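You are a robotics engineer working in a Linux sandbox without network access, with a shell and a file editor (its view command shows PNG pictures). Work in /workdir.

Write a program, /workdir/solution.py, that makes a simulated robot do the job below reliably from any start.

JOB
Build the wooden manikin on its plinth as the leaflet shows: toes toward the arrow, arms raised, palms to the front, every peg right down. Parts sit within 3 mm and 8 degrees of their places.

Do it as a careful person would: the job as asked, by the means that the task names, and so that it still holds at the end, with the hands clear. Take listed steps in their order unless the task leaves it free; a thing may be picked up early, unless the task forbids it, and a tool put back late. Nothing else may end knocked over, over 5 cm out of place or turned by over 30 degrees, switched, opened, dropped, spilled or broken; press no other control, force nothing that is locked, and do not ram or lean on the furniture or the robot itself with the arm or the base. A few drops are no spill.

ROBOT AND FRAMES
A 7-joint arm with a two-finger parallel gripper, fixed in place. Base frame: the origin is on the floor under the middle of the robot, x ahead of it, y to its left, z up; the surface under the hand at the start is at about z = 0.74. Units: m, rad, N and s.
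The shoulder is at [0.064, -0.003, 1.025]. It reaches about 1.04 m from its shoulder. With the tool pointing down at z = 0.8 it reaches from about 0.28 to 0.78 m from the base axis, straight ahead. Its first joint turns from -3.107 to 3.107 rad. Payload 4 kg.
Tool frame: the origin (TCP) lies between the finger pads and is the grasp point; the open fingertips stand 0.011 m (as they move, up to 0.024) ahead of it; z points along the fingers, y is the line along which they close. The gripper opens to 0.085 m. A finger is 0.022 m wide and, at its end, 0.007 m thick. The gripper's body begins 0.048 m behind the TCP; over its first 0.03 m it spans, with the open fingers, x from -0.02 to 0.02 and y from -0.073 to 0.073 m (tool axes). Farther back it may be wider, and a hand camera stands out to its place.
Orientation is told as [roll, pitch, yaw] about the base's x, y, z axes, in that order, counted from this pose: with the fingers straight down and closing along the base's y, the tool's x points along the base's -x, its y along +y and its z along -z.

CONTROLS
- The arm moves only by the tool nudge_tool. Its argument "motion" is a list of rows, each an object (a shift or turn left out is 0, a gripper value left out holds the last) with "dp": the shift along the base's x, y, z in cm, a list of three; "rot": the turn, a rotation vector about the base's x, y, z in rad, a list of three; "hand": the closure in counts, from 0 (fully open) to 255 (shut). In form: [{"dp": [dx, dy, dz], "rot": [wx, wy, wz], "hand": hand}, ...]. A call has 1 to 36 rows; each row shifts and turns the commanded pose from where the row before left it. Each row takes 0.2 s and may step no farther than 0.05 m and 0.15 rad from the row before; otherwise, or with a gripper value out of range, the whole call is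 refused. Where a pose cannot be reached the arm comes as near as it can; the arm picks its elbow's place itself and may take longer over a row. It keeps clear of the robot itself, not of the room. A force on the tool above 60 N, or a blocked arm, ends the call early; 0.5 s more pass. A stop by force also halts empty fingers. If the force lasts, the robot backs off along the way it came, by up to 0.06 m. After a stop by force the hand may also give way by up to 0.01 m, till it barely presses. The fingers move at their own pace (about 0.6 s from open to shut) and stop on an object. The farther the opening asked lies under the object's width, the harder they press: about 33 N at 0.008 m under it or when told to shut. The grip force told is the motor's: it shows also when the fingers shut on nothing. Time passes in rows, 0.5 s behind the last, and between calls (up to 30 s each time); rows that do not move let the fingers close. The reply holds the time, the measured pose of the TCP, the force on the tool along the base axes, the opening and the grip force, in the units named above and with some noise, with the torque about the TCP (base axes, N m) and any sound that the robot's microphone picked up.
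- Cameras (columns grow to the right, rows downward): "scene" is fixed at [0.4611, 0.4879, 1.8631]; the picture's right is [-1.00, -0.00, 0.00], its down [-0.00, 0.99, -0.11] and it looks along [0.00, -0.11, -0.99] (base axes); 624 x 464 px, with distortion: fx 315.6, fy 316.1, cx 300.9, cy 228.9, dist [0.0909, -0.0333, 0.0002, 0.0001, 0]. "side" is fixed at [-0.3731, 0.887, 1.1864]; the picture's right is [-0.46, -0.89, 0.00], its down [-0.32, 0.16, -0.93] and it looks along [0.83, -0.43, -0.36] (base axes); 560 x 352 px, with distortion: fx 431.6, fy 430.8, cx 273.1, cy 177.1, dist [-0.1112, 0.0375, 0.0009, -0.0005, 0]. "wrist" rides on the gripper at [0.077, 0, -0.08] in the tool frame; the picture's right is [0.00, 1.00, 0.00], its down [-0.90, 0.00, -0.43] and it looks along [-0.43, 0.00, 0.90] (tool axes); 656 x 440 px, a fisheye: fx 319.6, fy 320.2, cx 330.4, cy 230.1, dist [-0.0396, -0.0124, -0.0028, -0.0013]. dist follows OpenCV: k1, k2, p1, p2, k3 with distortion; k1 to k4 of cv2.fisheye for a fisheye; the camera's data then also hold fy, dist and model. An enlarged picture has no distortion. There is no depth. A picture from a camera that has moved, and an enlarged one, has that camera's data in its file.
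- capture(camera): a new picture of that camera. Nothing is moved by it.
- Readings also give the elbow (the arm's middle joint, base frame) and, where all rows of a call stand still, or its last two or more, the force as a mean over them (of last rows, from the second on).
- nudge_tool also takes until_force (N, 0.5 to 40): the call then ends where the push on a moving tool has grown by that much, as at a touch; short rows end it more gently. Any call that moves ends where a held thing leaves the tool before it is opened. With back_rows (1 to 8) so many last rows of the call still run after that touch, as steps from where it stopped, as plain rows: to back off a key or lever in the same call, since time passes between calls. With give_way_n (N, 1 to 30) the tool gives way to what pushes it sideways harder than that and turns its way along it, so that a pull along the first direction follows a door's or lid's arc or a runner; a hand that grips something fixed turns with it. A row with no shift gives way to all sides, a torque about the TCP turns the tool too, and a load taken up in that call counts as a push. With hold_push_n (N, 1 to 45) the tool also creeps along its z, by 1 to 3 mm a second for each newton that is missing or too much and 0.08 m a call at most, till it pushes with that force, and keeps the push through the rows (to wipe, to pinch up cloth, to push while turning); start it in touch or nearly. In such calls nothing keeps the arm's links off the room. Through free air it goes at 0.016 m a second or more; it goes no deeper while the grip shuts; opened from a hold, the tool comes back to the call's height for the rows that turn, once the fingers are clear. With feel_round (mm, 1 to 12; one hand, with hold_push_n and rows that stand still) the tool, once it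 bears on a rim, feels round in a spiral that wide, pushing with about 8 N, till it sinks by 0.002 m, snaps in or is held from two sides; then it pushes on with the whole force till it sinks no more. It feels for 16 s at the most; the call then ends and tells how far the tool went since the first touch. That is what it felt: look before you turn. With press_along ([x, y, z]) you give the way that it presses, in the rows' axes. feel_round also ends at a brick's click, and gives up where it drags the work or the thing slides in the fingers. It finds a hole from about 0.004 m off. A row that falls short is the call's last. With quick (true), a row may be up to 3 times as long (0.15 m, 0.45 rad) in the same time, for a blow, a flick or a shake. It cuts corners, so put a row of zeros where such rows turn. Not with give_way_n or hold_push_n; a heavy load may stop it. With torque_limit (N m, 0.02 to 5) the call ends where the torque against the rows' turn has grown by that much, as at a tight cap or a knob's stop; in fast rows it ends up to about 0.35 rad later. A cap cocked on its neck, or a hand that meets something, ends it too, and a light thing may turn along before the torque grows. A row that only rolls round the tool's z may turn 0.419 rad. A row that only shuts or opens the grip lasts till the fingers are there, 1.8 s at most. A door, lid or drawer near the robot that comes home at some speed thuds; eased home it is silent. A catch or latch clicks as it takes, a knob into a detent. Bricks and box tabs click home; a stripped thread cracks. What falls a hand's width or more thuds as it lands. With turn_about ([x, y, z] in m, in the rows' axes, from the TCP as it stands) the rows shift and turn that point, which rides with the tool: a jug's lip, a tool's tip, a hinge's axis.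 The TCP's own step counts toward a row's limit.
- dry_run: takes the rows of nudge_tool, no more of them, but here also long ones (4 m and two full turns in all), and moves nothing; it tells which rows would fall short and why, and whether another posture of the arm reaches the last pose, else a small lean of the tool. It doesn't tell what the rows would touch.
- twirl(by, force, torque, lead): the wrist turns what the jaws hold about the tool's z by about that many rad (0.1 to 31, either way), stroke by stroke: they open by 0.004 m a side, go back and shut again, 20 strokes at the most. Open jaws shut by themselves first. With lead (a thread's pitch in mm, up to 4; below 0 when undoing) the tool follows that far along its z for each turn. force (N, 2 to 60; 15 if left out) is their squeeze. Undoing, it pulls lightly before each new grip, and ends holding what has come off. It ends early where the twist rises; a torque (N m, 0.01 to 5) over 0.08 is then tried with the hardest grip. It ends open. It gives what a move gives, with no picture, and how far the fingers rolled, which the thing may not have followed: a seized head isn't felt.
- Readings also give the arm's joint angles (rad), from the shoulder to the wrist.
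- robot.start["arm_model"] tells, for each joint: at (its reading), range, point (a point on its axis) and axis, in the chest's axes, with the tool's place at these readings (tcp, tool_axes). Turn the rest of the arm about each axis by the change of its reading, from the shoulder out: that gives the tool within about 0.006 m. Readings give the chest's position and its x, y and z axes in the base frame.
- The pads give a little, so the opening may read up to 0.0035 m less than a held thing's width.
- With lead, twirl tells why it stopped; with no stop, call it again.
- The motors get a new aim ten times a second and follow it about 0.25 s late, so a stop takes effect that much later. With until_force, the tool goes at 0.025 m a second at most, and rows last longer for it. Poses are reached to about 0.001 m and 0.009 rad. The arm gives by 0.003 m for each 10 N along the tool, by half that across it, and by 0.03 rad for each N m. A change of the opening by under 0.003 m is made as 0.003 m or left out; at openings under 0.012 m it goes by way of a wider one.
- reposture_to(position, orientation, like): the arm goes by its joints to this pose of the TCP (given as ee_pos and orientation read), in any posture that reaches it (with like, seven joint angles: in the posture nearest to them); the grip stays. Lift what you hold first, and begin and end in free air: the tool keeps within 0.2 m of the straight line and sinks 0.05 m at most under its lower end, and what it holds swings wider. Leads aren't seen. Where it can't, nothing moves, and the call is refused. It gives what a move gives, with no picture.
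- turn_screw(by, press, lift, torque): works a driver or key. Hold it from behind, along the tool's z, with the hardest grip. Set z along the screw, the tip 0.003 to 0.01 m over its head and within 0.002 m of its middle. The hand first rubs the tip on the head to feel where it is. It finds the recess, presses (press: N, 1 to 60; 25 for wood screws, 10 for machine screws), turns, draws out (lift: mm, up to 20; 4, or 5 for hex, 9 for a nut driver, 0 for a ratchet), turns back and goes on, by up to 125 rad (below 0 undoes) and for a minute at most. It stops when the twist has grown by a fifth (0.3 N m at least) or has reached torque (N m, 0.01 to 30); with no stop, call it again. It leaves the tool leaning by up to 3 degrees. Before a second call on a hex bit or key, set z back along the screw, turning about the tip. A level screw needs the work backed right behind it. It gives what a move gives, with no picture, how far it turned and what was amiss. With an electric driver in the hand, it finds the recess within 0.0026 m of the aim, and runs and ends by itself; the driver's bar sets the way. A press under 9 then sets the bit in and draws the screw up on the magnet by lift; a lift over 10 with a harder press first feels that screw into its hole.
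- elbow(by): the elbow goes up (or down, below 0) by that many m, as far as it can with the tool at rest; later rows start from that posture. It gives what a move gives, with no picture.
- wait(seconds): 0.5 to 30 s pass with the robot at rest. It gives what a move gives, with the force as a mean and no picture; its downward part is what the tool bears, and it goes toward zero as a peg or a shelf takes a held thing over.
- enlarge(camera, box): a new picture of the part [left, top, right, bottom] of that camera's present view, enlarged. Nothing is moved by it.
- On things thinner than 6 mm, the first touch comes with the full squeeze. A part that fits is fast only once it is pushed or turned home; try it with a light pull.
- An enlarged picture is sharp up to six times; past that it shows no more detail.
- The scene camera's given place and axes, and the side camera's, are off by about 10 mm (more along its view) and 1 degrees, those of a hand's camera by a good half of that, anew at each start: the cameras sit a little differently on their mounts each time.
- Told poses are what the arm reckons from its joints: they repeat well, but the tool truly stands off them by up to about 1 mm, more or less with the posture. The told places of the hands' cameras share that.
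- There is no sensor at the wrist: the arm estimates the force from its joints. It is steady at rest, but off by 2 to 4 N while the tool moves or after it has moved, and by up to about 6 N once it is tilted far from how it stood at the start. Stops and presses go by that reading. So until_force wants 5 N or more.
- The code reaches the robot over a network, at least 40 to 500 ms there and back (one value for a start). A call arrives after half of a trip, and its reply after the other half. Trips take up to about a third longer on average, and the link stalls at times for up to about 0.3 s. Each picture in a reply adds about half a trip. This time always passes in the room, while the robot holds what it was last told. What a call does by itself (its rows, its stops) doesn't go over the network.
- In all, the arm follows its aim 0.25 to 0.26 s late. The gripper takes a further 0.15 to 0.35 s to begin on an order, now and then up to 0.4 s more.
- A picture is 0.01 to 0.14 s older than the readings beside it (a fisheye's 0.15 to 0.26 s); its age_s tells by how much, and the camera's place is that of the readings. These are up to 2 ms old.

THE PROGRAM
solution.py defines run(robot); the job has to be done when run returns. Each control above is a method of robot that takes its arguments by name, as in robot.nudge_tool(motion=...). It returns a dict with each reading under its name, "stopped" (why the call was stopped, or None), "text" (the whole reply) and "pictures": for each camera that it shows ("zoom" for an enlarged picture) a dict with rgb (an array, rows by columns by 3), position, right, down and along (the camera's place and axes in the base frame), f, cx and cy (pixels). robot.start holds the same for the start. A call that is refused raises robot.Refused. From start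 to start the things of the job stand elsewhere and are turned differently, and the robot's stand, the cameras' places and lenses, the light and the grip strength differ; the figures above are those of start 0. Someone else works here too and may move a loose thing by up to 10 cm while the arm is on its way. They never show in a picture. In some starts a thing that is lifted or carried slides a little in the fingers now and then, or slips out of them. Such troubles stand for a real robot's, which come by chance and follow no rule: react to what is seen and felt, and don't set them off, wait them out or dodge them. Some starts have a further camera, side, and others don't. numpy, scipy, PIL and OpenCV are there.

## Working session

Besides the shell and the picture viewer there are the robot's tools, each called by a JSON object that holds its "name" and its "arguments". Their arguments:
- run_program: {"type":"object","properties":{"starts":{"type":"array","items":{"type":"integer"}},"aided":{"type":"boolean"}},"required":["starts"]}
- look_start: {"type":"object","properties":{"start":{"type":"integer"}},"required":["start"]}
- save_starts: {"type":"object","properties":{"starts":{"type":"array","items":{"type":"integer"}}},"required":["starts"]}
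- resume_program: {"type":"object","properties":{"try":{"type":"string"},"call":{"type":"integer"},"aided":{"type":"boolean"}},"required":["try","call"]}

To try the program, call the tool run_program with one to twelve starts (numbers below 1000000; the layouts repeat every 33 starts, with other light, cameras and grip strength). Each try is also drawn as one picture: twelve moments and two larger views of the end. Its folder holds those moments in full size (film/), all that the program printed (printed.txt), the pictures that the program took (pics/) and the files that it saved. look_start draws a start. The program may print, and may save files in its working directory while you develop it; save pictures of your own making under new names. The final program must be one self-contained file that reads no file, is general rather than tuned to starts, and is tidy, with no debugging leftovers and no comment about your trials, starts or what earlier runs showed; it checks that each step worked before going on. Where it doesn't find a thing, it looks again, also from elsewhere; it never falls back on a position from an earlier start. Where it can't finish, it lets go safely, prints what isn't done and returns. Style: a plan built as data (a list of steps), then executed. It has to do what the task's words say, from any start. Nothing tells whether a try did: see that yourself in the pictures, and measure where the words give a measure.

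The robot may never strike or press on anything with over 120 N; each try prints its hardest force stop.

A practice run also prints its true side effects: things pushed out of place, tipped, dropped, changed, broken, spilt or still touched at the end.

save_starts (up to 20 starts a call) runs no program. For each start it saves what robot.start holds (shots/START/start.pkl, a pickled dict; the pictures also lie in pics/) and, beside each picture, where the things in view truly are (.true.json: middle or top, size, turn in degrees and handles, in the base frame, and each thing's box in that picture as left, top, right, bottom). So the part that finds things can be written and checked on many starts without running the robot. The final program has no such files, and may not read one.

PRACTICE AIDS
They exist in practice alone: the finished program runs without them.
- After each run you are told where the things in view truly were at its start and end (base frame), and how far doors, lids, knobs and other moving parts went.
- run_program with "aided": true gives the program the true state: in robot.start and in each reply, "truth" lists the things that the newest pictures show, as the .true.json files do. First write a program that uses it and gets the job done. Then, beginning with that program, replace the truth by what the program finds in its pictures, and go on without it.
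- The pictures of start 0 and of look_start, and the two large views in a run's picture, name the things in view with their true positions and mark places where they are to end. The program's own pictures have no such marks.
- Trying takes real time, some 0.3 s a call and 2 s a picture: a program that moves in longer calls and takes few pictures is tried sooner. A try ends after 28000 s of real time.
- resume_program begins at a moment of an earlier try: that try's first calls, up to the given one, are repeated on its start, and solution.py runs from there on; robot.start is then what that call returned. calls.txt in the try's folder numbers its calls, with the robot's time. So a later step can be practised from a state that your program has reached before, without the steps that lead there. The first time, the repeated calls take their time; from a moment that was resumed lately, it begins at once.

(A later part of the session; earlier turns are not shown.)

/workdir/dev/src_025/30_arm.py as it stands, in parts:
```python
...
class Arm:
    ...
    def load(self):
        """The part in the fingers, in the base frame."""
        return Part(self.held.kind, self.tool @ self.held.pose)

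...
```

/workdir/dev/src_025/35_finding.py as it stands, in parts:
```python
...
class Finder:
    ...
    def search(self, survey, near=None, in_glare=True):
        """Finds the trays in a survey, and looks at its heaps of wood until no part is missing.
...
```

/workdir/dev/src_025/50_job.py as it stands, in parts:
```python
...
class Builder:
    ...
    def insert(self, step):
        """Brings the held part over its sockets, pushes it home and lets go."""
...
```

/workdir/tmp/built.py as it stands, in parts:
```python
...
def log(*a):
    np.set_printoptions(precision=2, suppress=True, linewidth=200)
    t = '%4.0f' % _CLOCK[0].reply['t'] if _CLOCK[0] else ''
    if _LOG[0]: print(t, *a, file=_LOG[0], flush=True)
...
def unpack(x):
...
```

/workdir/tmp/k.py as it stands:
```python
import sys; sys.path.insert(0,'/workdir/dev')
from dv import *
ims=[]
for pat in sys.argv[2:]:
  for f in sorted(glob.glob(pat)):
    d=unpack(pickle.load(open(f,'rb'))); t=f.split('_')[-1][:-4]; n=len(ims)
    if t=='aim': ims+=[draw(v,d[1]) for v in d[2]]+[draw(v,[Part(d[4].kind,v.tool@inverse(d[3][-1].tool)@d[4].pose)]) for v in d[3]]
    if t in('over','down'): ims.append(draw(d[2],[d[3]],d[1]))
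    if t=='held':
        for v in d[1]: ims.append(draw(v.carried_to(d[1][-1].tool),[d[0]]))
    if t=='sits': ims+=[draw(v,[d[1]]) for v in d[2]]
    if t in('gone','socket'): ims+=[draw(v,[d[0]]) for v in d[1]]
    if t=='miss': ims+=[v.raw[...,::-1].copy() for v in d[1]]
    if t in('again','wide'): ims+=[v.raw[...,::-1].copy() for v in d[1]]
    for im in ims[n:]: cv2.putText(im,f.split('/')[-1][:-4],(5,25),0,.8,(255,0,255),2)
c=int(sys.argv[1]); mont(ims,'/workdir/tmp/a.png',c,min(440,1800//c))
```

```bash
cd /workdir; grep -n "==\|TROUBLE" runs/025_start162/log.txt | cut -c1-130; grep -B22 -A10 "TROUBLE the left forearm is not in" runs/025_start162/log.txt | grep -v seek | cut -c1-150; ls runs/025_start162/k*sits* | tail -4
```

```text
88: 465 == left foot cost 0.63 final w 15.8 tilts 2 15 tcp [-0.    3.22 33.23]
120: 559 == right foot cost 8.90 rest 90 w 8.9 tilts 10 75 tcp [-18.11 -38.48   2.96]
134: 635 == right foot cost 3.35 final w 15.8 tilts 45 45 tcp [ -0.   -14.46  35.66]
165: 715 == right shin cost 0.00 final w 18.0 tilts 0 0 tcp [-0.   -0.   50.19]
190: 793 == left shin cost 0.00 final w 18.0 tilts 0 0 tcp [ 0.    0.   50.19]
214: 866 == left thigh cost 1.82 final w 24.2 tilts 18 75 tcp [20.4   5.47 38.03]
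239: 966 == right thigh cost 2.70 final w 20.8 tilts 30 60 tcp [20.11 -5.39 64.22]
264:1045 == hips cost 0.26 final w 36.0 tilts 15 15 tcp [-2.88  0.   18.75]
290:1119 == chest cost 0.06 final w 36.0 tilts 15 15 tcp [-2.88  0.   45.75]
314:1196 == head cost 0.50 final w 33.0 tilts 15 15 tcp [ 2.56 -1.48 43.55]
346:1285 == right upper arm cost 0.66 final w 16.2 tilts 17 15 tcp [23.51  0.   29.85]
369:1360 == left upper arm cost 1.86 final w 15.8 tilts 28 30 tcp [43.28  0.   38.81]
393:1438 == right forearm cost 0.06 final w 15.0 tilts 15 15 tcp [-0.84  3.12 36.64]
417:1512 == left forearm cost 4.99 rest 90 w 15.0 tilts 15 15 tcp [ 18.58 -10.73  25.58]
431:1567 == left forearm cost 2.63 final w 15.0 tilts 20 75 tcp [ 19.75 -11.4   22.43]
455:1646 == right hand cost 1.10 final w 11.4 tilts 15 15 tcp [ 3.24  0.   31.07]
480:1721 == shove hand [-9.57 23.1   0.  ] tilt 23
486:1763 == left hand cost 15.12 rest 92 w 20.4 tilts 28 28 tcp [-3.33 22.2  13.27]
501:1837 == left hand cost 9.54 rest 0 w 20.4 tilts 47 45 tcp [-3.07 20.49 26.41]
504:1847 TROUBLE the hand is not where it was
514:1914 TROUBLE the left forearm is not in its place
590:2482 TROUBLE the left forearm is not to be found
663:3009 TROUBLE the left forearm is not to be found
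736:3539 TROUBLE the left forearm is not to be found
811:4071 TROUBLE the left forearm is not to be found
1807       reposture [0.92 0.76 0.   1.7  0.68 0.84 1.07] [ 0.9   0.76 -0.03  1.69  0.71  0.85  1.06]
1816       stopped: touch [0.9 2.2 1.6]
1836       reposture [ 0.31  0.36  0.    2.31 -1.4   0.39  0.92] [ 0.3   0.36 -0.01  2.31 -1.4   0.38  0.92]
1837    spot [464.96 300.14] hand [464.65 300.54 746.17] 0.89
1837         lead inf tilt 92
1837 == left hand cost 9.54 rest 0 w 20.4 tilts 47 45 tcp [-3.07 20.49 26.41]
1846       reposture [ 0.2   1.16  0.    1.05 -0.6   1.56  2.5 ] [ 0.18  1.16 -0.05  1.04 -0.56  1.55  2.48]
1847    at pick [-0.29  0.03  0.  ] [-0.06 -0.1  -0.16] 0.09
1847 TROUBLE the hand is not where it was
1869       reposture [ 0.4   0.79  0.    1.2   0.59  1.19 -0.59] [ 0.41  0.79  0.02  1.19  0.58  1.19 -0.58]
1870    plinth [ 0.17 -1.45 -0.3 ] 0.83
1880    socket forearm [-0.32  1.32 -0.05] [-0.13  0.02 -0.18] 0.43
1880    SITS right hand [-0.02  1.25  0.3 ] [ 0.21 -1.78  1.72] 0.87
1893       reposture [-0.06  0.45  0.    1.12 -0.18  0.96 -1.62] [-0.05  0.44  0.01  1.12 -0.19  0.96 -1.61]
1894    socket upper arm [0.29 0.25 0.02] [ 0.    0.01 -0.29] 0.13
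1894    SITS left forearm [ 0.2   0.27 -0.24] [-0.69  0.33 -0.02] 0.13
1912       reposture [-0.44  0.81  0.    1.16 -0.59  1.22  0.59] [-0.45  0.8  -0.01  1.16 -0.58  1.22  0.58]
1914    plinth [ 0.03 -0.07  0.03] 0.88
1914 TROUBLE the left forearm is not in its place
1929    plinth [-0.21 -0.14  0.04] 0.90
1939    socket forearm [ 0.09  1.28 -0.14] [-0.09  0.08 -0.04] 0.39
1939    SITS right hand [-0.19  1.07  0.25] [-2.6  -1.3   0.04] 0.60
1955       reposture [-0.42  0.67  0.    0.96 -0.8   1.35 -1.11] [-0.43  0.67 -0.01  0.97 -0.79  1.34 -1.1 ]
1956    socket chest [-0.44  4.47  0.06] [-0.39  0.05  0.57] 0.77
1956    SITS left upper arm [-0.16  0.3   0.4 ] [-0.27  1.91  0.26] 0.63
1970       reposture [ 0.57  0.89  0.    0.78  0.98  1.77 -0.4 ] [ 0.58  0.89  0.03  0.78  0.96  1.76 -0.39]
1972    socket chest [ 0.16 -0.26 -0.08] [ 0.01 -0.04  0.18] 0.80
1972    SITS head [-0.04  0.27  0.11] [ 0.36 -0.11  0.76] 0.88
1990       reposture [-0.41  1.19  0.    0.57 -0.66  1.46  0.98] [-0.41  1.19 -0.01  0.56 -0.64  1.47  0.98]
runs/025_start162/k133_sits.pkl
runs/025_start162/k147_sits.pkl
runs/025_start162/k148_sits.pkl
runs/025_start162/k149_sits.pkl
```

```bash
cd /workdir && ls runs/025_start162/k*.pkl | sed 's/.*\///' | sed -n 76,92p | tr '\n' ' '; sed -n 444,455p runs/025_start162/log.txt | cut -c1-140;  sed -n 470,486p runs/025_start162/log.txt | grep -v seek| cut -c1-140
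```

```text
k076_down.pkl k077_sits.pkl k078_gone.pkl k079_sits.pkl k080_socket.pkl k081_sits.pkl k082_sits.pkl k083_sits.pkl k084_sits.pkl k085_miss.pkl k086_again.pkl k087_miss.pkl k088_again.pkl k089_miss.pkl k090_miss.pkl k091_miss.pkl k092_again.pkl 1620    slid? 0.1 mm, 0.85 -> 0.86
1625    lined up 1 [0.03 0.12 0.06] [-0.22 -0.02 -0.21]
1629    down to -2.2 [1.5 0.2 1.6]
1630       seek [ 0.  0. -0.] [0. 0. 0.] 0.93
1630       seek [ 0.03 -0.03 -0.01] [-0.09 -0.06  0.03] 0.94
1630       seek [ 0.03 -0.03 -0.01] [-0.09 -0.06  0.03] 0.94
1630    slid? 0.0 mm, 0.93 -> 0.94
1630    miss [ 0.01  0.33 -2.06]
1645       reposture [-0.26  0.45  0.    1.23 -0.52  0.89  2.3 ] [-0.28  0.45 -0.03  1.22 -0.5   0.89  2.29]
1646    socket upper arm [ 0.05  0.36 -0.07] [-0.07  0.28  0.13] 0.83
1646    SITS left forearm [-0.07  0.12  0.11] [0.2  1.4  0.37] 0.75
1646 == right hand cost 1.10 final w 11.4 tilts 15 15 tcp [ 3.24  0.   31.07]
1695    lined up 0 [-0.11  0.18  0.3 ] [-0.23  0.46  0.02]
1700    down to -1.6 [0.8 0.6 0.4]
1701    slid? 0.3 mm, 0.70 -> 0.75
1701    miss [-0.18  0.01 -2.  ]
1712       reposture [0.51 0.26 0.   1.37 0.8  1.39 0.99] [ 0.5   0.27 -0.02  1.37  0.81  1.4   0.99]
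1721    socket forearm [-0.31 -0.46 -0.24] [-0.04 -0.22  0.04] 0.82
1721    SITS right hand [ 0.04  0.03 -0.22] [-0.34 -2.07  1.18] 0.80
1721 == shove hand [-9.57 23.1   0.  ] tilt 23
1734       reposture [ 0.21  1.13  0.    0.78  0.11  0.84 -0.28] [ 0.21  1.13 -0.    0.78  0.12  0.84 -0.28]
1735    at pick [-0.09 -0.03  0.19] [0.14 0.18 0.  ] 0.94
1747       reposture [ 0.55  1.04  0.    0.86  0.63  1.09 -0.49] [ 0.56  1.03  0.02  0.86  0.61  1.09 -0.48]
1763    spot [848.32 199.  ] hand [859.35 193.94 745.85] 0.87
1763         lead inf tilt 92
1763 == left hand cost 15.12 rest 92 w 20.4 tilts 28 28 tcp [-3.33 22.2  13.27]
```

```bash
cd /workdir && python3 tmp/k.py 4 'runs/025_start162/k07[89]*' 'runs/025_start162/k08[1-4]*'
```

```text
(no output)
```

View /workdir/tmp/a.png

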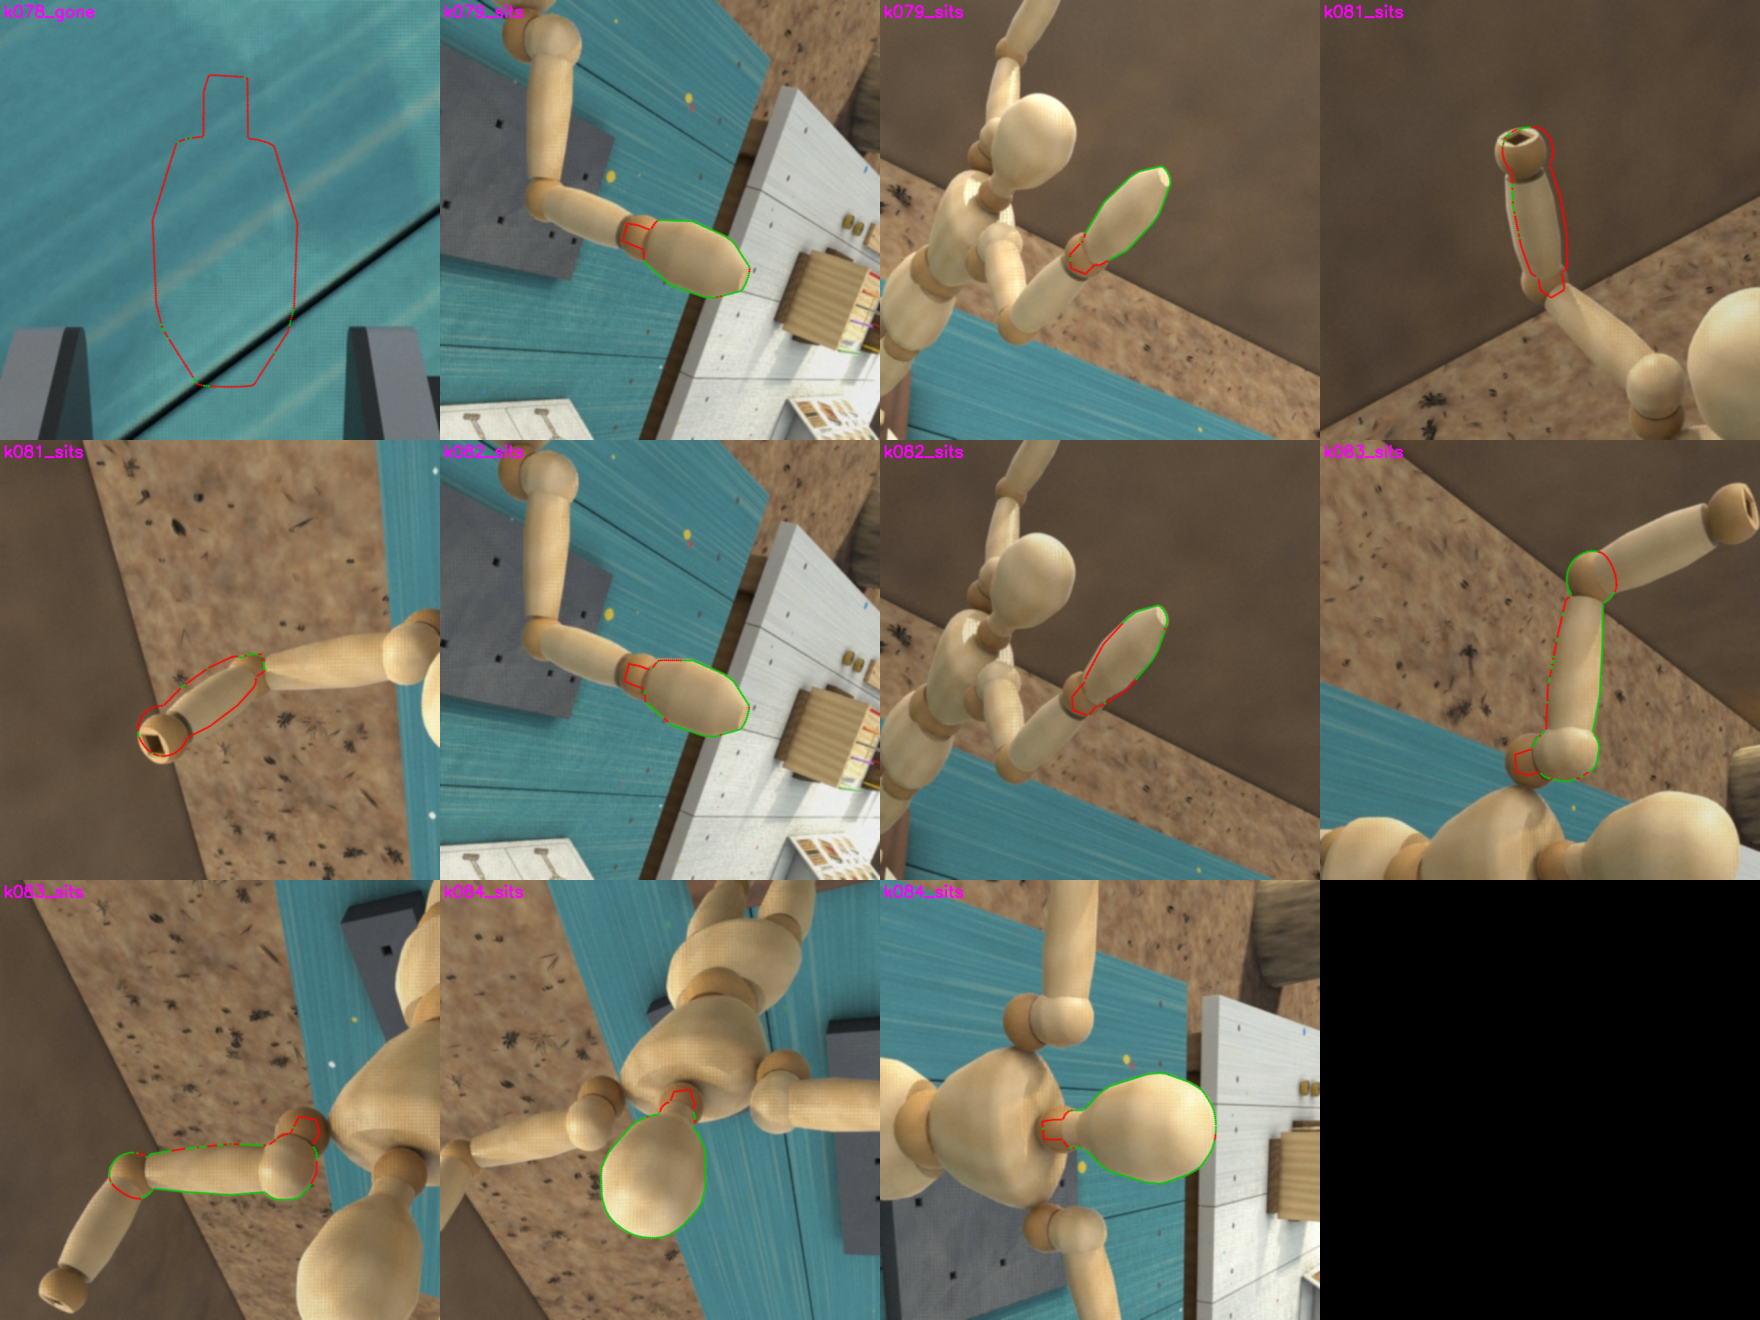

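```bash
cd /workdir && for r in runs/025_*; do s=${r##*start}; l=$((s%33)); cp $r/k*_room.pkl rooms/$l.pkl; done; cat tmp/lg.sh; grep -n "==\|TROUBLE" runs/025_start153/log.txt | cut -c1-120; grep -B60 "TROUBLE the right foot" runs/025_start153/log.txt | grep "down to\|miss\|slid\|socket\|lined" | cut -c1-120
```

```text
#!/bin/bash
# lg.sh RUN START FROM TO
awk -v a=$3 -v b=$4 '$1>=a && $1<=b' /workdir/runs/$1_start$2/log.txt | grep -v 'stopped: touch\| tray \|lead \| open \|leaflet' | awk '/ seek /{n++; if(n%3==0 && ENVIRON["SEEK"]) print; next}{print}' | sed 's/  */ /g; s/\[ /[/g' | cut -c1-120
82: 406 == right foot cost 1.01 final w 15.8 tilts 17 0 tcp [-0.    0.   33.65]
154: 538 TROUBLE the right foot does not find its socket
167: 586 == right foot cost 0.71 final w 15.8 tilts 17 0 tcp [-0.    0.   33.65]
233: 714 == left foot cost 7.35 rest 91 w 8.9 tilts 4 4 tcp [-17.49 -33.44   3.61]
248: 765 == left foot cost 3.50 final w 15.8 tilts 60 30 tcp [-17.65   0.    35.78]
280: 841 == right shin cost 0.00 final w 18.0 tilts 0 0 tcp [ 0.    0.   50.19]
303: 895 == left shin cost 0.00 final w 18.0 tilts 0 0 tcp [ 0.    0.   50.19]
326: 956 == right thigh cost 1.02 final w 24.3 tilts 27 60 tcp [18.07 -0.05 42.03]
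351:1035 == left thigh cost 2.82 final w 24.2 tilts 33 75 tcp [ 18.29 -10.56  38.03]
376:1100 == hips cost 0.06 final w 36.0 tilts 15 15 tcp [ 2.88  0.   18.75]
379:1112 TROUBLE the hips is not where it was
393:1198 == hips cost 7.22 rest 96 w 58.2 tilts 13 10 tcp [ 0.   12.01  4.78]
408:1261 == hips cost 4.13 final w 58.2 tilts 65 30 tcp [ 0.   15.15 18.23]
411:1274 TROUBLE the hips is not where it was
422:1329 == hips cost 5.11 rest 0 w 58.2 tilts 52 45 tcp [ 0.   10.91 18.91]
425:1340 TROUBLE the hips is not where it was
438:1404 == hips cost 5.24 rest 0 w 58.2 tilts 37 60 tcp [ 0.   13.37 15.72]
454:1467 == hips cost 0.09 final w 36.0 tilts 0 0 tcp [ 0.    0.   19.12]
481:1532 == chest cost 0.06 final w 36.0 tilts 15 15 tcp [-2.88  0.   45.75]
504:1606 == head cost 1.11 final w 33.0 tilts 30 30 tcp [-5.52  1.48 42.41]
527:1660 == right upper arm cost 0.87 final w 16.2 tilts 13 15 tcp [14.49  0.   29.85]
553:1738 == left upper arm cost 0.62 final w 16.2 tilts 1 0 tcp [19.    0.   30.44]
575:1796 TROUBLE the left upper arm cannot be set in as it lies in the fingers
595:1883 == left upper arm cost 6.90 rest 27 w 71.5 tilts 10 61 tcp [21.55  7.17 28.48]
611:1948 == left upper arm cost 0.85 final w 16.2 tilts 12 15 tcp [14.49  0.   29.85]
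636:2026 == right forearm cost 0.06 final w 15.0 tilts 15 15 tcp [ 0.84  3.12 36.64]
659:2091 == left forearm cost 0.06 final w 15.0 tilts 15 15 tcp [ 1.61 -2.79 36.64]
682:2147 == right hand cost 1.50 final w 11.4 tilts 30 30 tcp [-8.75  0.   34.16]
704:2201 == left hand cost 2.19 final w 21.0 tilts 15 15 tcp [ 0.    3.18 28.86]
 460    slid? 1.7 mm, 0.75 -> 0.87
 462    lined up 0 [-0.25 -0.14  0.25] [-0.45  0.14  0.1 ]
 464    down to 11.9 [ 0.5 -0.1  2. ]
 465    slid? 1.6 mm, 0.75 -> 0.84
 465    miss [ 0.28  0.22 12.04]
 473    socket plinth [ 0.01 -0.19 -0.11] [ 0.02 -0.02 -0.03] 0.93
 488    not lined up
 489    slid? 0.4 mm, 0.87 -> 0.89
 493    lined up 1 [-0.27 -0.23  0.23] [ 0.3  -0.14  0.05]
 496    down to 10.9 [-0.1  1.   0.3]
 497    slid? 0.4 mm, 0.82 -> 0.85
 497    miss [ 0.47 -0.13 11.64]
 501    lined up 1 [-0.07 -0.17  0.31] [-0.23  0.42  0.03]
 504    down to 12.7 [-0.2  0.   0.3]
 504    slid? 0.3 mm, 0.79 -> 0.81
 504    miss [-1.3  -0.57 12.65]
 513    lined up 3 [ 0.24 -0.07 -0.6 ] [-0.03 -0.24  0.03]
 515    down to 10.7 [-0.4 -0.6  1.6]
 516    slid? 0.4 mm, 0.80 -> 0.83
 516    miss [ 1.47  0.21 11.01]
 523    lined up 2 [-0.22  0.11 -0.57] [0.26 0.14 0.04]
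 525    down to 11.2 [1.4 2.3 1.5]
 526    slid? 0.5 mm, 0.86 -> 0.88
 526    miss [ 0.94 -0.78 11.53]
 533    lined up 2 [0.18 0.39 0.47] [-0.21  0.33  0.05]
 535    down to 12.3 [ 1.8 -0.7 -0.2]
 536    slid? 0.4 mm, 0.81 -> 0.85
 536    miss [-0.34  1.67 12.68]
 538 TROUBLE the right foot does not find its socket
```

```bash
cd /workdir && sed -n 82,100p runs/025_start153/log.txt | grep -v seek | cut -c1-140; sed -n 154,232p runs/025_start153/log.txt | grep -v "seek" | cut -c1-130; grep -A1 "stopped: touch" runs/025_start153/log.txt | head -8 | cut -c1-100; python3 tmp/k.py 4 'runs/025_start153/k00[7-9]_*' 'runs/025_start153/k01[0-4]_[od]*'
```

```text
 406 == right foot cost 1.01 final w 15.8 tilts 17 0 tcp [-0.    0.   33.65]
 431       reposture [ 1.13  0.43  0.    2.22  0.63  0.48 -1.84] [ 1.15  0.43  0.02  2.22  0.61  0.48 -1.81]
 432    at pick [-0.02  0.06  0.12] [-0.18  0.25 -0.13] 0.95
 440    open 6.2 [-0.3  -0.24 -0.73]
 441    closed 16.4 for 15.8 [-0.5  0.9 -0.8] 38.0
 448       reposture [ 0.63  0.92  0.    1.14 -0.01  1.07 -0.19] [ 0.63  0.92 -0.01  1.14 -0.01  1.07 -0.18]
 452    socket plinth [-0.1  -0.39  0.1 ] [ 0.1  -0.18 -0.01] 0.91
 460    lined up 1 [-0.26 -0.15  0.16] [-0.46  0.15  0.1 ]
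 460    slid? 1.7 mm, 0.75 -> 0.87
 462    lined up 0 [-0.25 -0.14  0.25] [-0.45  0.14  0.1 ]
 464       stopped: touch [-0.2  1.   2. ]
 464    down to 11.9 [ 0.5 -0.1  2. ]
 538 TROUBLE the right foot does not find its socket
 549       reposture [ 1.27  0.67  0.    1.7  -0.28  0.71  1.28] [ 1.24  0.67 -0.05  1.69 -0.23  0.7   1.25]
 558       stopped: touch [-1.7  0.5  1.5]
 574    spot [165.57 494.23] foot [165.22 494.14 755.2 ] 0.89
 574         lead inf tilt 17
 580       reposture [0.95 0.49 0.   1.62 0.42 0.86 0.6 ] [ 0.94  0.48 -0.01  1.62  0.43  0.86  0.6 ]
 586    plinth [-0.13  0.7  -0.12] 0.86
 586 == right foot cost 0.71 final w 15.8 tilts 17 0 tcp [-0.    0.   33.65]
 600       reposture [ 1.18  0.64  0.    1.78 -0.45  0.66  1.51] [ 1.21  0.64  0.04  1.78 -0.48  0.67  1.54]
 602    at pick [ 0.33 -0.19  0.11] [-0.16 -0.27  0.2 ] 0.91
 607    open 6.5 [-0.05  0.09 -0.66]
 608    closed 16.4 for 15.8 [1.  0.9 1.5] 37.5
 619       reposture [ 0.78  0.92  0.    1.16  0.    1.07 -0.34] [ 0.78  0.91 -0.    1.16  0.01  1.07 -0.35]
 623    socket plinth [ 0.07 -0.57  0.17] [-0.06 -0.07 -0.01] 0.92
 637    not lined up
 638    slid? 0.1 mm, 0.79 -> 0.79
 640    lined up 0 [-0.03 -0.17 -0.38] [-0.17 -0.32  0.02]
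 642       stopped: touch [0.7 0.9 1.3]
 642    down to 10.5 [1.  0.5 3.1]
 643    slid? 5.6 mm, 0.17 -> 0.75
 643    miss [-1.07 -0.53  9.43]
 653    socket plinth [-0.5  -0.3  -0.03] [-0.06 -0.11  0.15] 0.97
 667    not lined up
 668    slid? 0.6 mm, 0.91 -> 0.96
 670    lined up 0 [-0.14  0.09 -0.3 ] [-0.16  0.03 -0.01]
 673       stopped: touch [-1.2  1.5  0.6]
 673    down to 10.5 [-0.6  0.8  1.8]
 674    slid? 0.4 mm, 0.92 -> 0.98
 674    miss [ 0.06  0.03 11.3 ]
 678    lined up 1 [-0.2   0.14 -0.13] [ 0.24  0.27 -0.01]
 680       stopped: touch [ 0.1 -1.3  0.2]
 680    down to 12.3 [ 0.4 -1.1  0.8]
 681    slid? 0.5 mm, 0.92 -> 0.95
 681    miss [-1.63 -0.79 12.21]
 686    lined up 1 [-0.31 -0.22 -0.15] [0.24 0.26 0.  ]
 688       stopped: touch [ 0.7 -1.  -1.3]
 688    down to 9.9 [ 0.8 -0.8  0.1]
 689    slid? 1.0 mm, 0.82 -> 0.91
 689    miss [ 1.17  0.66 10.28]
 693    down to 1.1 [-1.  -1.2  8.1]
 694    slid? 0.9 mm, 0.83 -> 0.91
 694    miss [1.52 0.5  1.17]
 704       reposture [ 0.22  1.22  0.    0.72 -0.69  1.73  0.12] [ 0.21  1.22 -0.02  0.73 -0.67  1.72  0.12]
 713       reposture [1.18 1.13 0.   0.83 0.66 1.63 0.42] [1.18 1.13 0.01 0.83 0.66 1.62 0.43]
 714    socket plinth [0.24 0.01 0.1 ] [ 0.02  0.38 -0.28] 0.69
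 714    SITS right foot [0.06 0.77 0.55] [2.57 0.87 0.77] 0.72
 464       stopped: touch [-0.2  1.   2. ]
 464    down to 11.9 [ 0.5 -0.1  2. ]
--
 496       stopped: touch [1.6 2.  1.1]
 496    down to 10.9 [-0.1  1.   0.3]
--
 504       stopped: touch [-0.9 -1.5  1. ]
 504    down to 12.7 [-0.2  0.   0.3]
```

View /workdir/tmp/a.png

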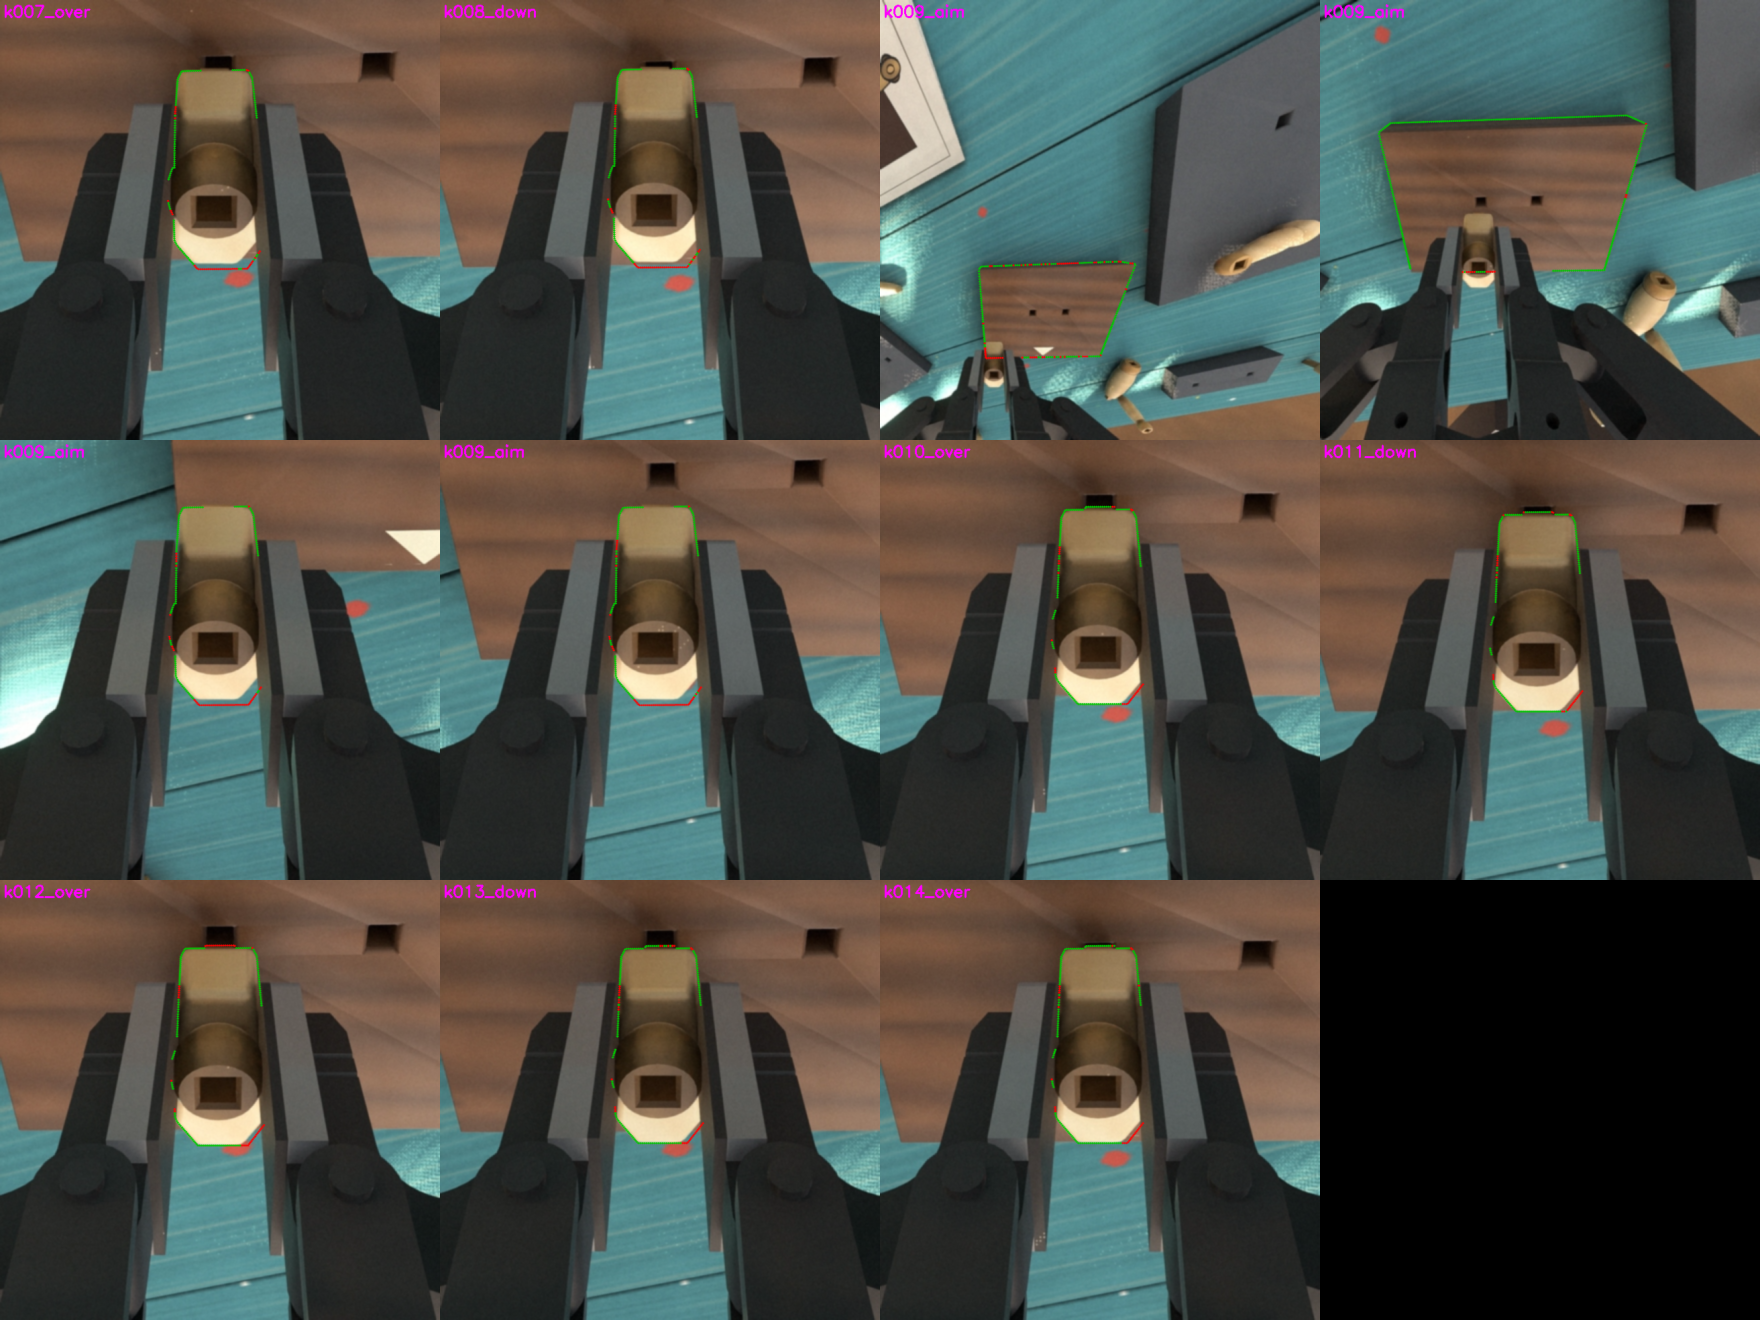

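```bash
cd /workdir && cat > tmp/g5.py <<'E'
import glob,re,sys
n=0
for f in sorted(sum([glob.glob(f'/workdir/runs/{r}_*/log.txt') for r in sys.argv[1:]],[])):
    cur=None; seq=[]
    def flush():
        global n
        if seq: n+=1
        if len(seq)>1: print(f.split('/')[-2],cur,' '.join(seq))
    for l in open(f):
        m=re.match(r'\s*(\d+) == (.*?) cost \S+ final w (\S+) tilts (\d+) (\d+)',l)
        if m: flush(); cur=m[1]+' '+m[2]+' t'+m[5]; seq=[]; new=True
        if 'lined up' in l: new=True
        m=re.search(r'miss \[\s*(\S+)\s+(\S+)\s+(\S+?)\s*\]',l)
        if m: seq.append(('| ' if new else '')+'%.1f'%float(m[3])); new=False
    flush()
print(n)
E
python3 tmp/g5.py 024 025; sed -n 553,580p runs/025_start153/log.txt | grep -v seek | cut -c1-130; grep -c reposture runs/025_*/log.txt
```

```text
024_start101 716 left shin t0 | 9.4 -0.3
024_start104 556 right foot t30 | 11.1 | 10.5 10.3 0.7
024_start106 492 right foot t15 | 9.4 -0.3
024_start107 456 right foot t0 | 9.1 -0.3
024_start107 629 right shin t0 | 8.5 -0.7
024_start107 718 left shin t0 | 8.8 -0.5
024_start107 967 hips t15 | 2.9 -0.1
024_start107 1128 head t0 | 10.8 | -0.7
024_start107 1252 right upper arm t0 | 8.7 0.2
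024_start109 657 right shin t0 | 8.9 -0.7
024_start109 729 left shin t0 | 10.6 10.6 -0.6
024_start110 556 left foot t15 | 10.0 0.6
024_start110 627 right shin t0 | 9.1 -0.7
024_start110 701 left shin t0 | 8.9 -0.6
024_start112 759 right thigh t75 | 9.7 0.1
024_start112 981 hips t0 | 8.1 0.0
024_start118 499 left foot t15 | 10.1 10.1 1.9
024_start118 677 right foot t15 | 9.2 -0.3
024_start119 591 right shin t0 | 8.8 -0.7
024_start119 661 left shin t0 | 8.7 -0.8
025_start153 406 right foot t0 | 12.0 | 11.6 | 12.7 | 11.0 | 11.5 | 12.7
025_start153 586 right foot t0 | 9.4 | 11.3 | 12.2 | 10.3 1.2
025_start153 765 left foot t30 | 9.9 0.3
025_start154 620 left shin t15 | 9.3 -0.5
025_start155 657 left foot t30 | 10.1 9.7 0.5
025_start155 744 right shin t0 | 9.2 -0.3
025_start155 832 left shin t0 | 8.9 -0.4
025_start157 407 left foot t0 | 9.1 0.2
025_start157 470 right foot t0 | 9.4 -0.1
025_start159 578 right shin t0 | 9.3 -0.5
025_start160 543 right shin t0 | 8.7 -0.7
025_start161 584 left shin t0 | 9.3 9.2 8.8 -0.7
025_start161 1174 right upper arm t0 | 7.4 -1.4
025_start162 465 left foot t15 | 9.3 0.0
025_start162 635 right foot t45 | 9.4 0.2
025_start162 1196 head t15 | 10.7 0.7
300
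1738 == left upper arm cost 0.62 final w 16.2 tilts 1 0 tcp [19.    0.   30.44]
1752       reposture [ 0.43  0.97  0.    0.97  0.02  1.18 -1.21] [ 0.43  0.97  0.    0.96  0.01  1.19 -1.21]
1753    at pick [-0.25 -0.03  0.35] [-0.47  0.18  0.05] 0.97
1758    open 7.0 [-0.26  0.25 -0.56]
1759    closed 16.4 for 16.2 [-0.1  0.3  2.2] 38.4
1772       reposture [0.59 0.91 0.   0.35 0.   1.89 1.43] [ 0.58  0.91 -0.04  0.34  0.04  1.89  1.42]
1776    socket chest [ 0.43 -0.3   0.34] [-0.65 -0.55  0.02] 0.78
1782    lined up 0 [ 0.22 -0.14  0.29] [-0.01  0.36 -0.1 ]
1782    slid? 1.1 mm, 0.63 -> 0.66
1784    lined up 0 [ 0.22 -0.14  0.29] [-0.01  0.36 -0.1 ]
1788    down to 0.2 [ 1.2 -1.4  3.9]
1789    slid? 11.5 mm, 0.30 -> 0.59
1789    miss [0.76 1.61 5.51]
1796 TROUBLE the left upper arm cannot be set in as it lies in the fingers
1814       reposture [ 1.02  0.76  0.    1.52 -0.06  1.01  2.19] [ 1.03  0.76  0.    1.52 -0.07  1.01  2.19]
runs/025_start153/log.txt:97
runs/025_start154/log.txt:59
runs/025_start155/log.txt:75
runs/025_start157/log.txt:64
runs/025_start158/log.txt:102
runs/025_start159/log.txt:76
runs/025_start160/log.txt:78
runs/025_start161/log.txt:83
runs/025_start162/log.txt:227
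runs/025_start163/log.txt:69
```

```bash
cd /workdir && sed -n 564,600p runs/025_start153/log.txt | grep -v reposture | cut -c1-130; python3 - <<'E'
import sys; sys.path.insert(0,'tmp')
from q1 import *
for f in sorted(glob.glob('/workdir/runs/025_start153/k*_down.pkl')):
    d=unpack(pickle.load(open(f,'rb')))
    if 'upper' in d[0]: print(f[-13:],d[0])
E
```

```text
1782       seek [0. 0. 0.] [0. 0. 0.] 0.63
1782       seek [-0.03 -0.04  0.14] [-1.13 -0.17 -0.38] 0.64
1782       seek [-0.07 -0.23 -0.66] [-2.36  1.68 -1.04] 0.66
1782    slid? 1.1 mm, 0.63 -> 0.66
1784    lined up 0 [ 0.22 -0.14  0.29] [-0.01  0.36 -0.1 ]
1788    down to 0.2 [ 1.2 -1.4  3.9]
1789       seek [ 0. -0. -0.] [0. 0. 0.] 0.30
1789       seek [-0.03 -0.04  0.  ] [ 0.25  0.53 -0.  ] 0.32
1789       seek [-3.29 -0.06  2.45] [-3.36 20.65 -0.45] 0.59
1789    slid? 11.5 mm, 0.30 -> 0.59
1789    miss [0.76 1.61 5.51]
1796 TROUBLE the left upper arm cannot be set in as it lies in the fingers
1799       seek [ 0. -0.  0.] [0. 0. 0.] 0.55
1799       seek [ 0.14 -0.08 -0.06] [-0.4   0.38  0.09] 0.59
1799       seek [-0.28 -0.54  1.05] [-5.39  0.26  0.47] 0.65
1815       seek [-0. -0. -0.] [0. 0. 0.] 0.49
1815       seek [ 0.09 -0.01 -0.15] [-0.17  0.54 -0.4 ] 0.48
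1815       seek [ 1.32 -0.48 -2.15] [-3.99  2.43 -0.48] 0.58
1825       stopped: touch [1.6 0.6 1.8]
1844    spot [299.68 420.04] upper arm [299.48 414.25 746.6 ] 0.83
1844         lead inf tilt 71
1860    plinth [-0.09 -0.32  0.04] 0.81
1874    socket chest [-0.58 -0.24 -0.62] [ 0.57  0.45 -0.74] 0.88
1874    SITS right upper arm [0.19 0.04 0.23] [-0.43 -2.11 -0.88] 0.91
1883    socket chest [-0.46  0.18  0.54] [0.13 0.24 0.28] 0.86
1883    SITS head [-0.11  0.01  0.34] [ 0.33  0.21 -0.04] 0.89
1883 == left upper arm cost 6.90 rest 27 w 71.5 tilts 10 61 tcp [21.55  7.17 28.48]
1900    at pick [-0.08  0.1   0.41] [-0.01 -0.5  -0.75] 0.92
1908    open 6.4 [ 0.   -0.36 -0.22]
1910    closed 70.7 for 71.5 [-0.5 -0.3  1.4] 37.4
1913       seek [0. 0. 0.] [0. 0. 0.] 0.70
k085_down.pkl right upper arm
k091_down.pkl left upper arm
k099_down.pkl left upper arm
```

```bash
cd /workdir && python3 tmp/k.py 4 'runs/025_start153/k08[789]_*' 'runs/025_start153/k09[01]_*'; ls runs/025_start153/k08[789]_* runs/025_start153/k09[01]_*
```

```text
runs/025_start153/k087_aim.pkl
runs/025_start153/k088_held.pkl
runs/025_start153/k089_over.pkl
runs/025_start153/k090_over.pkl
runs/025_start153/k091_down.pkl
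```

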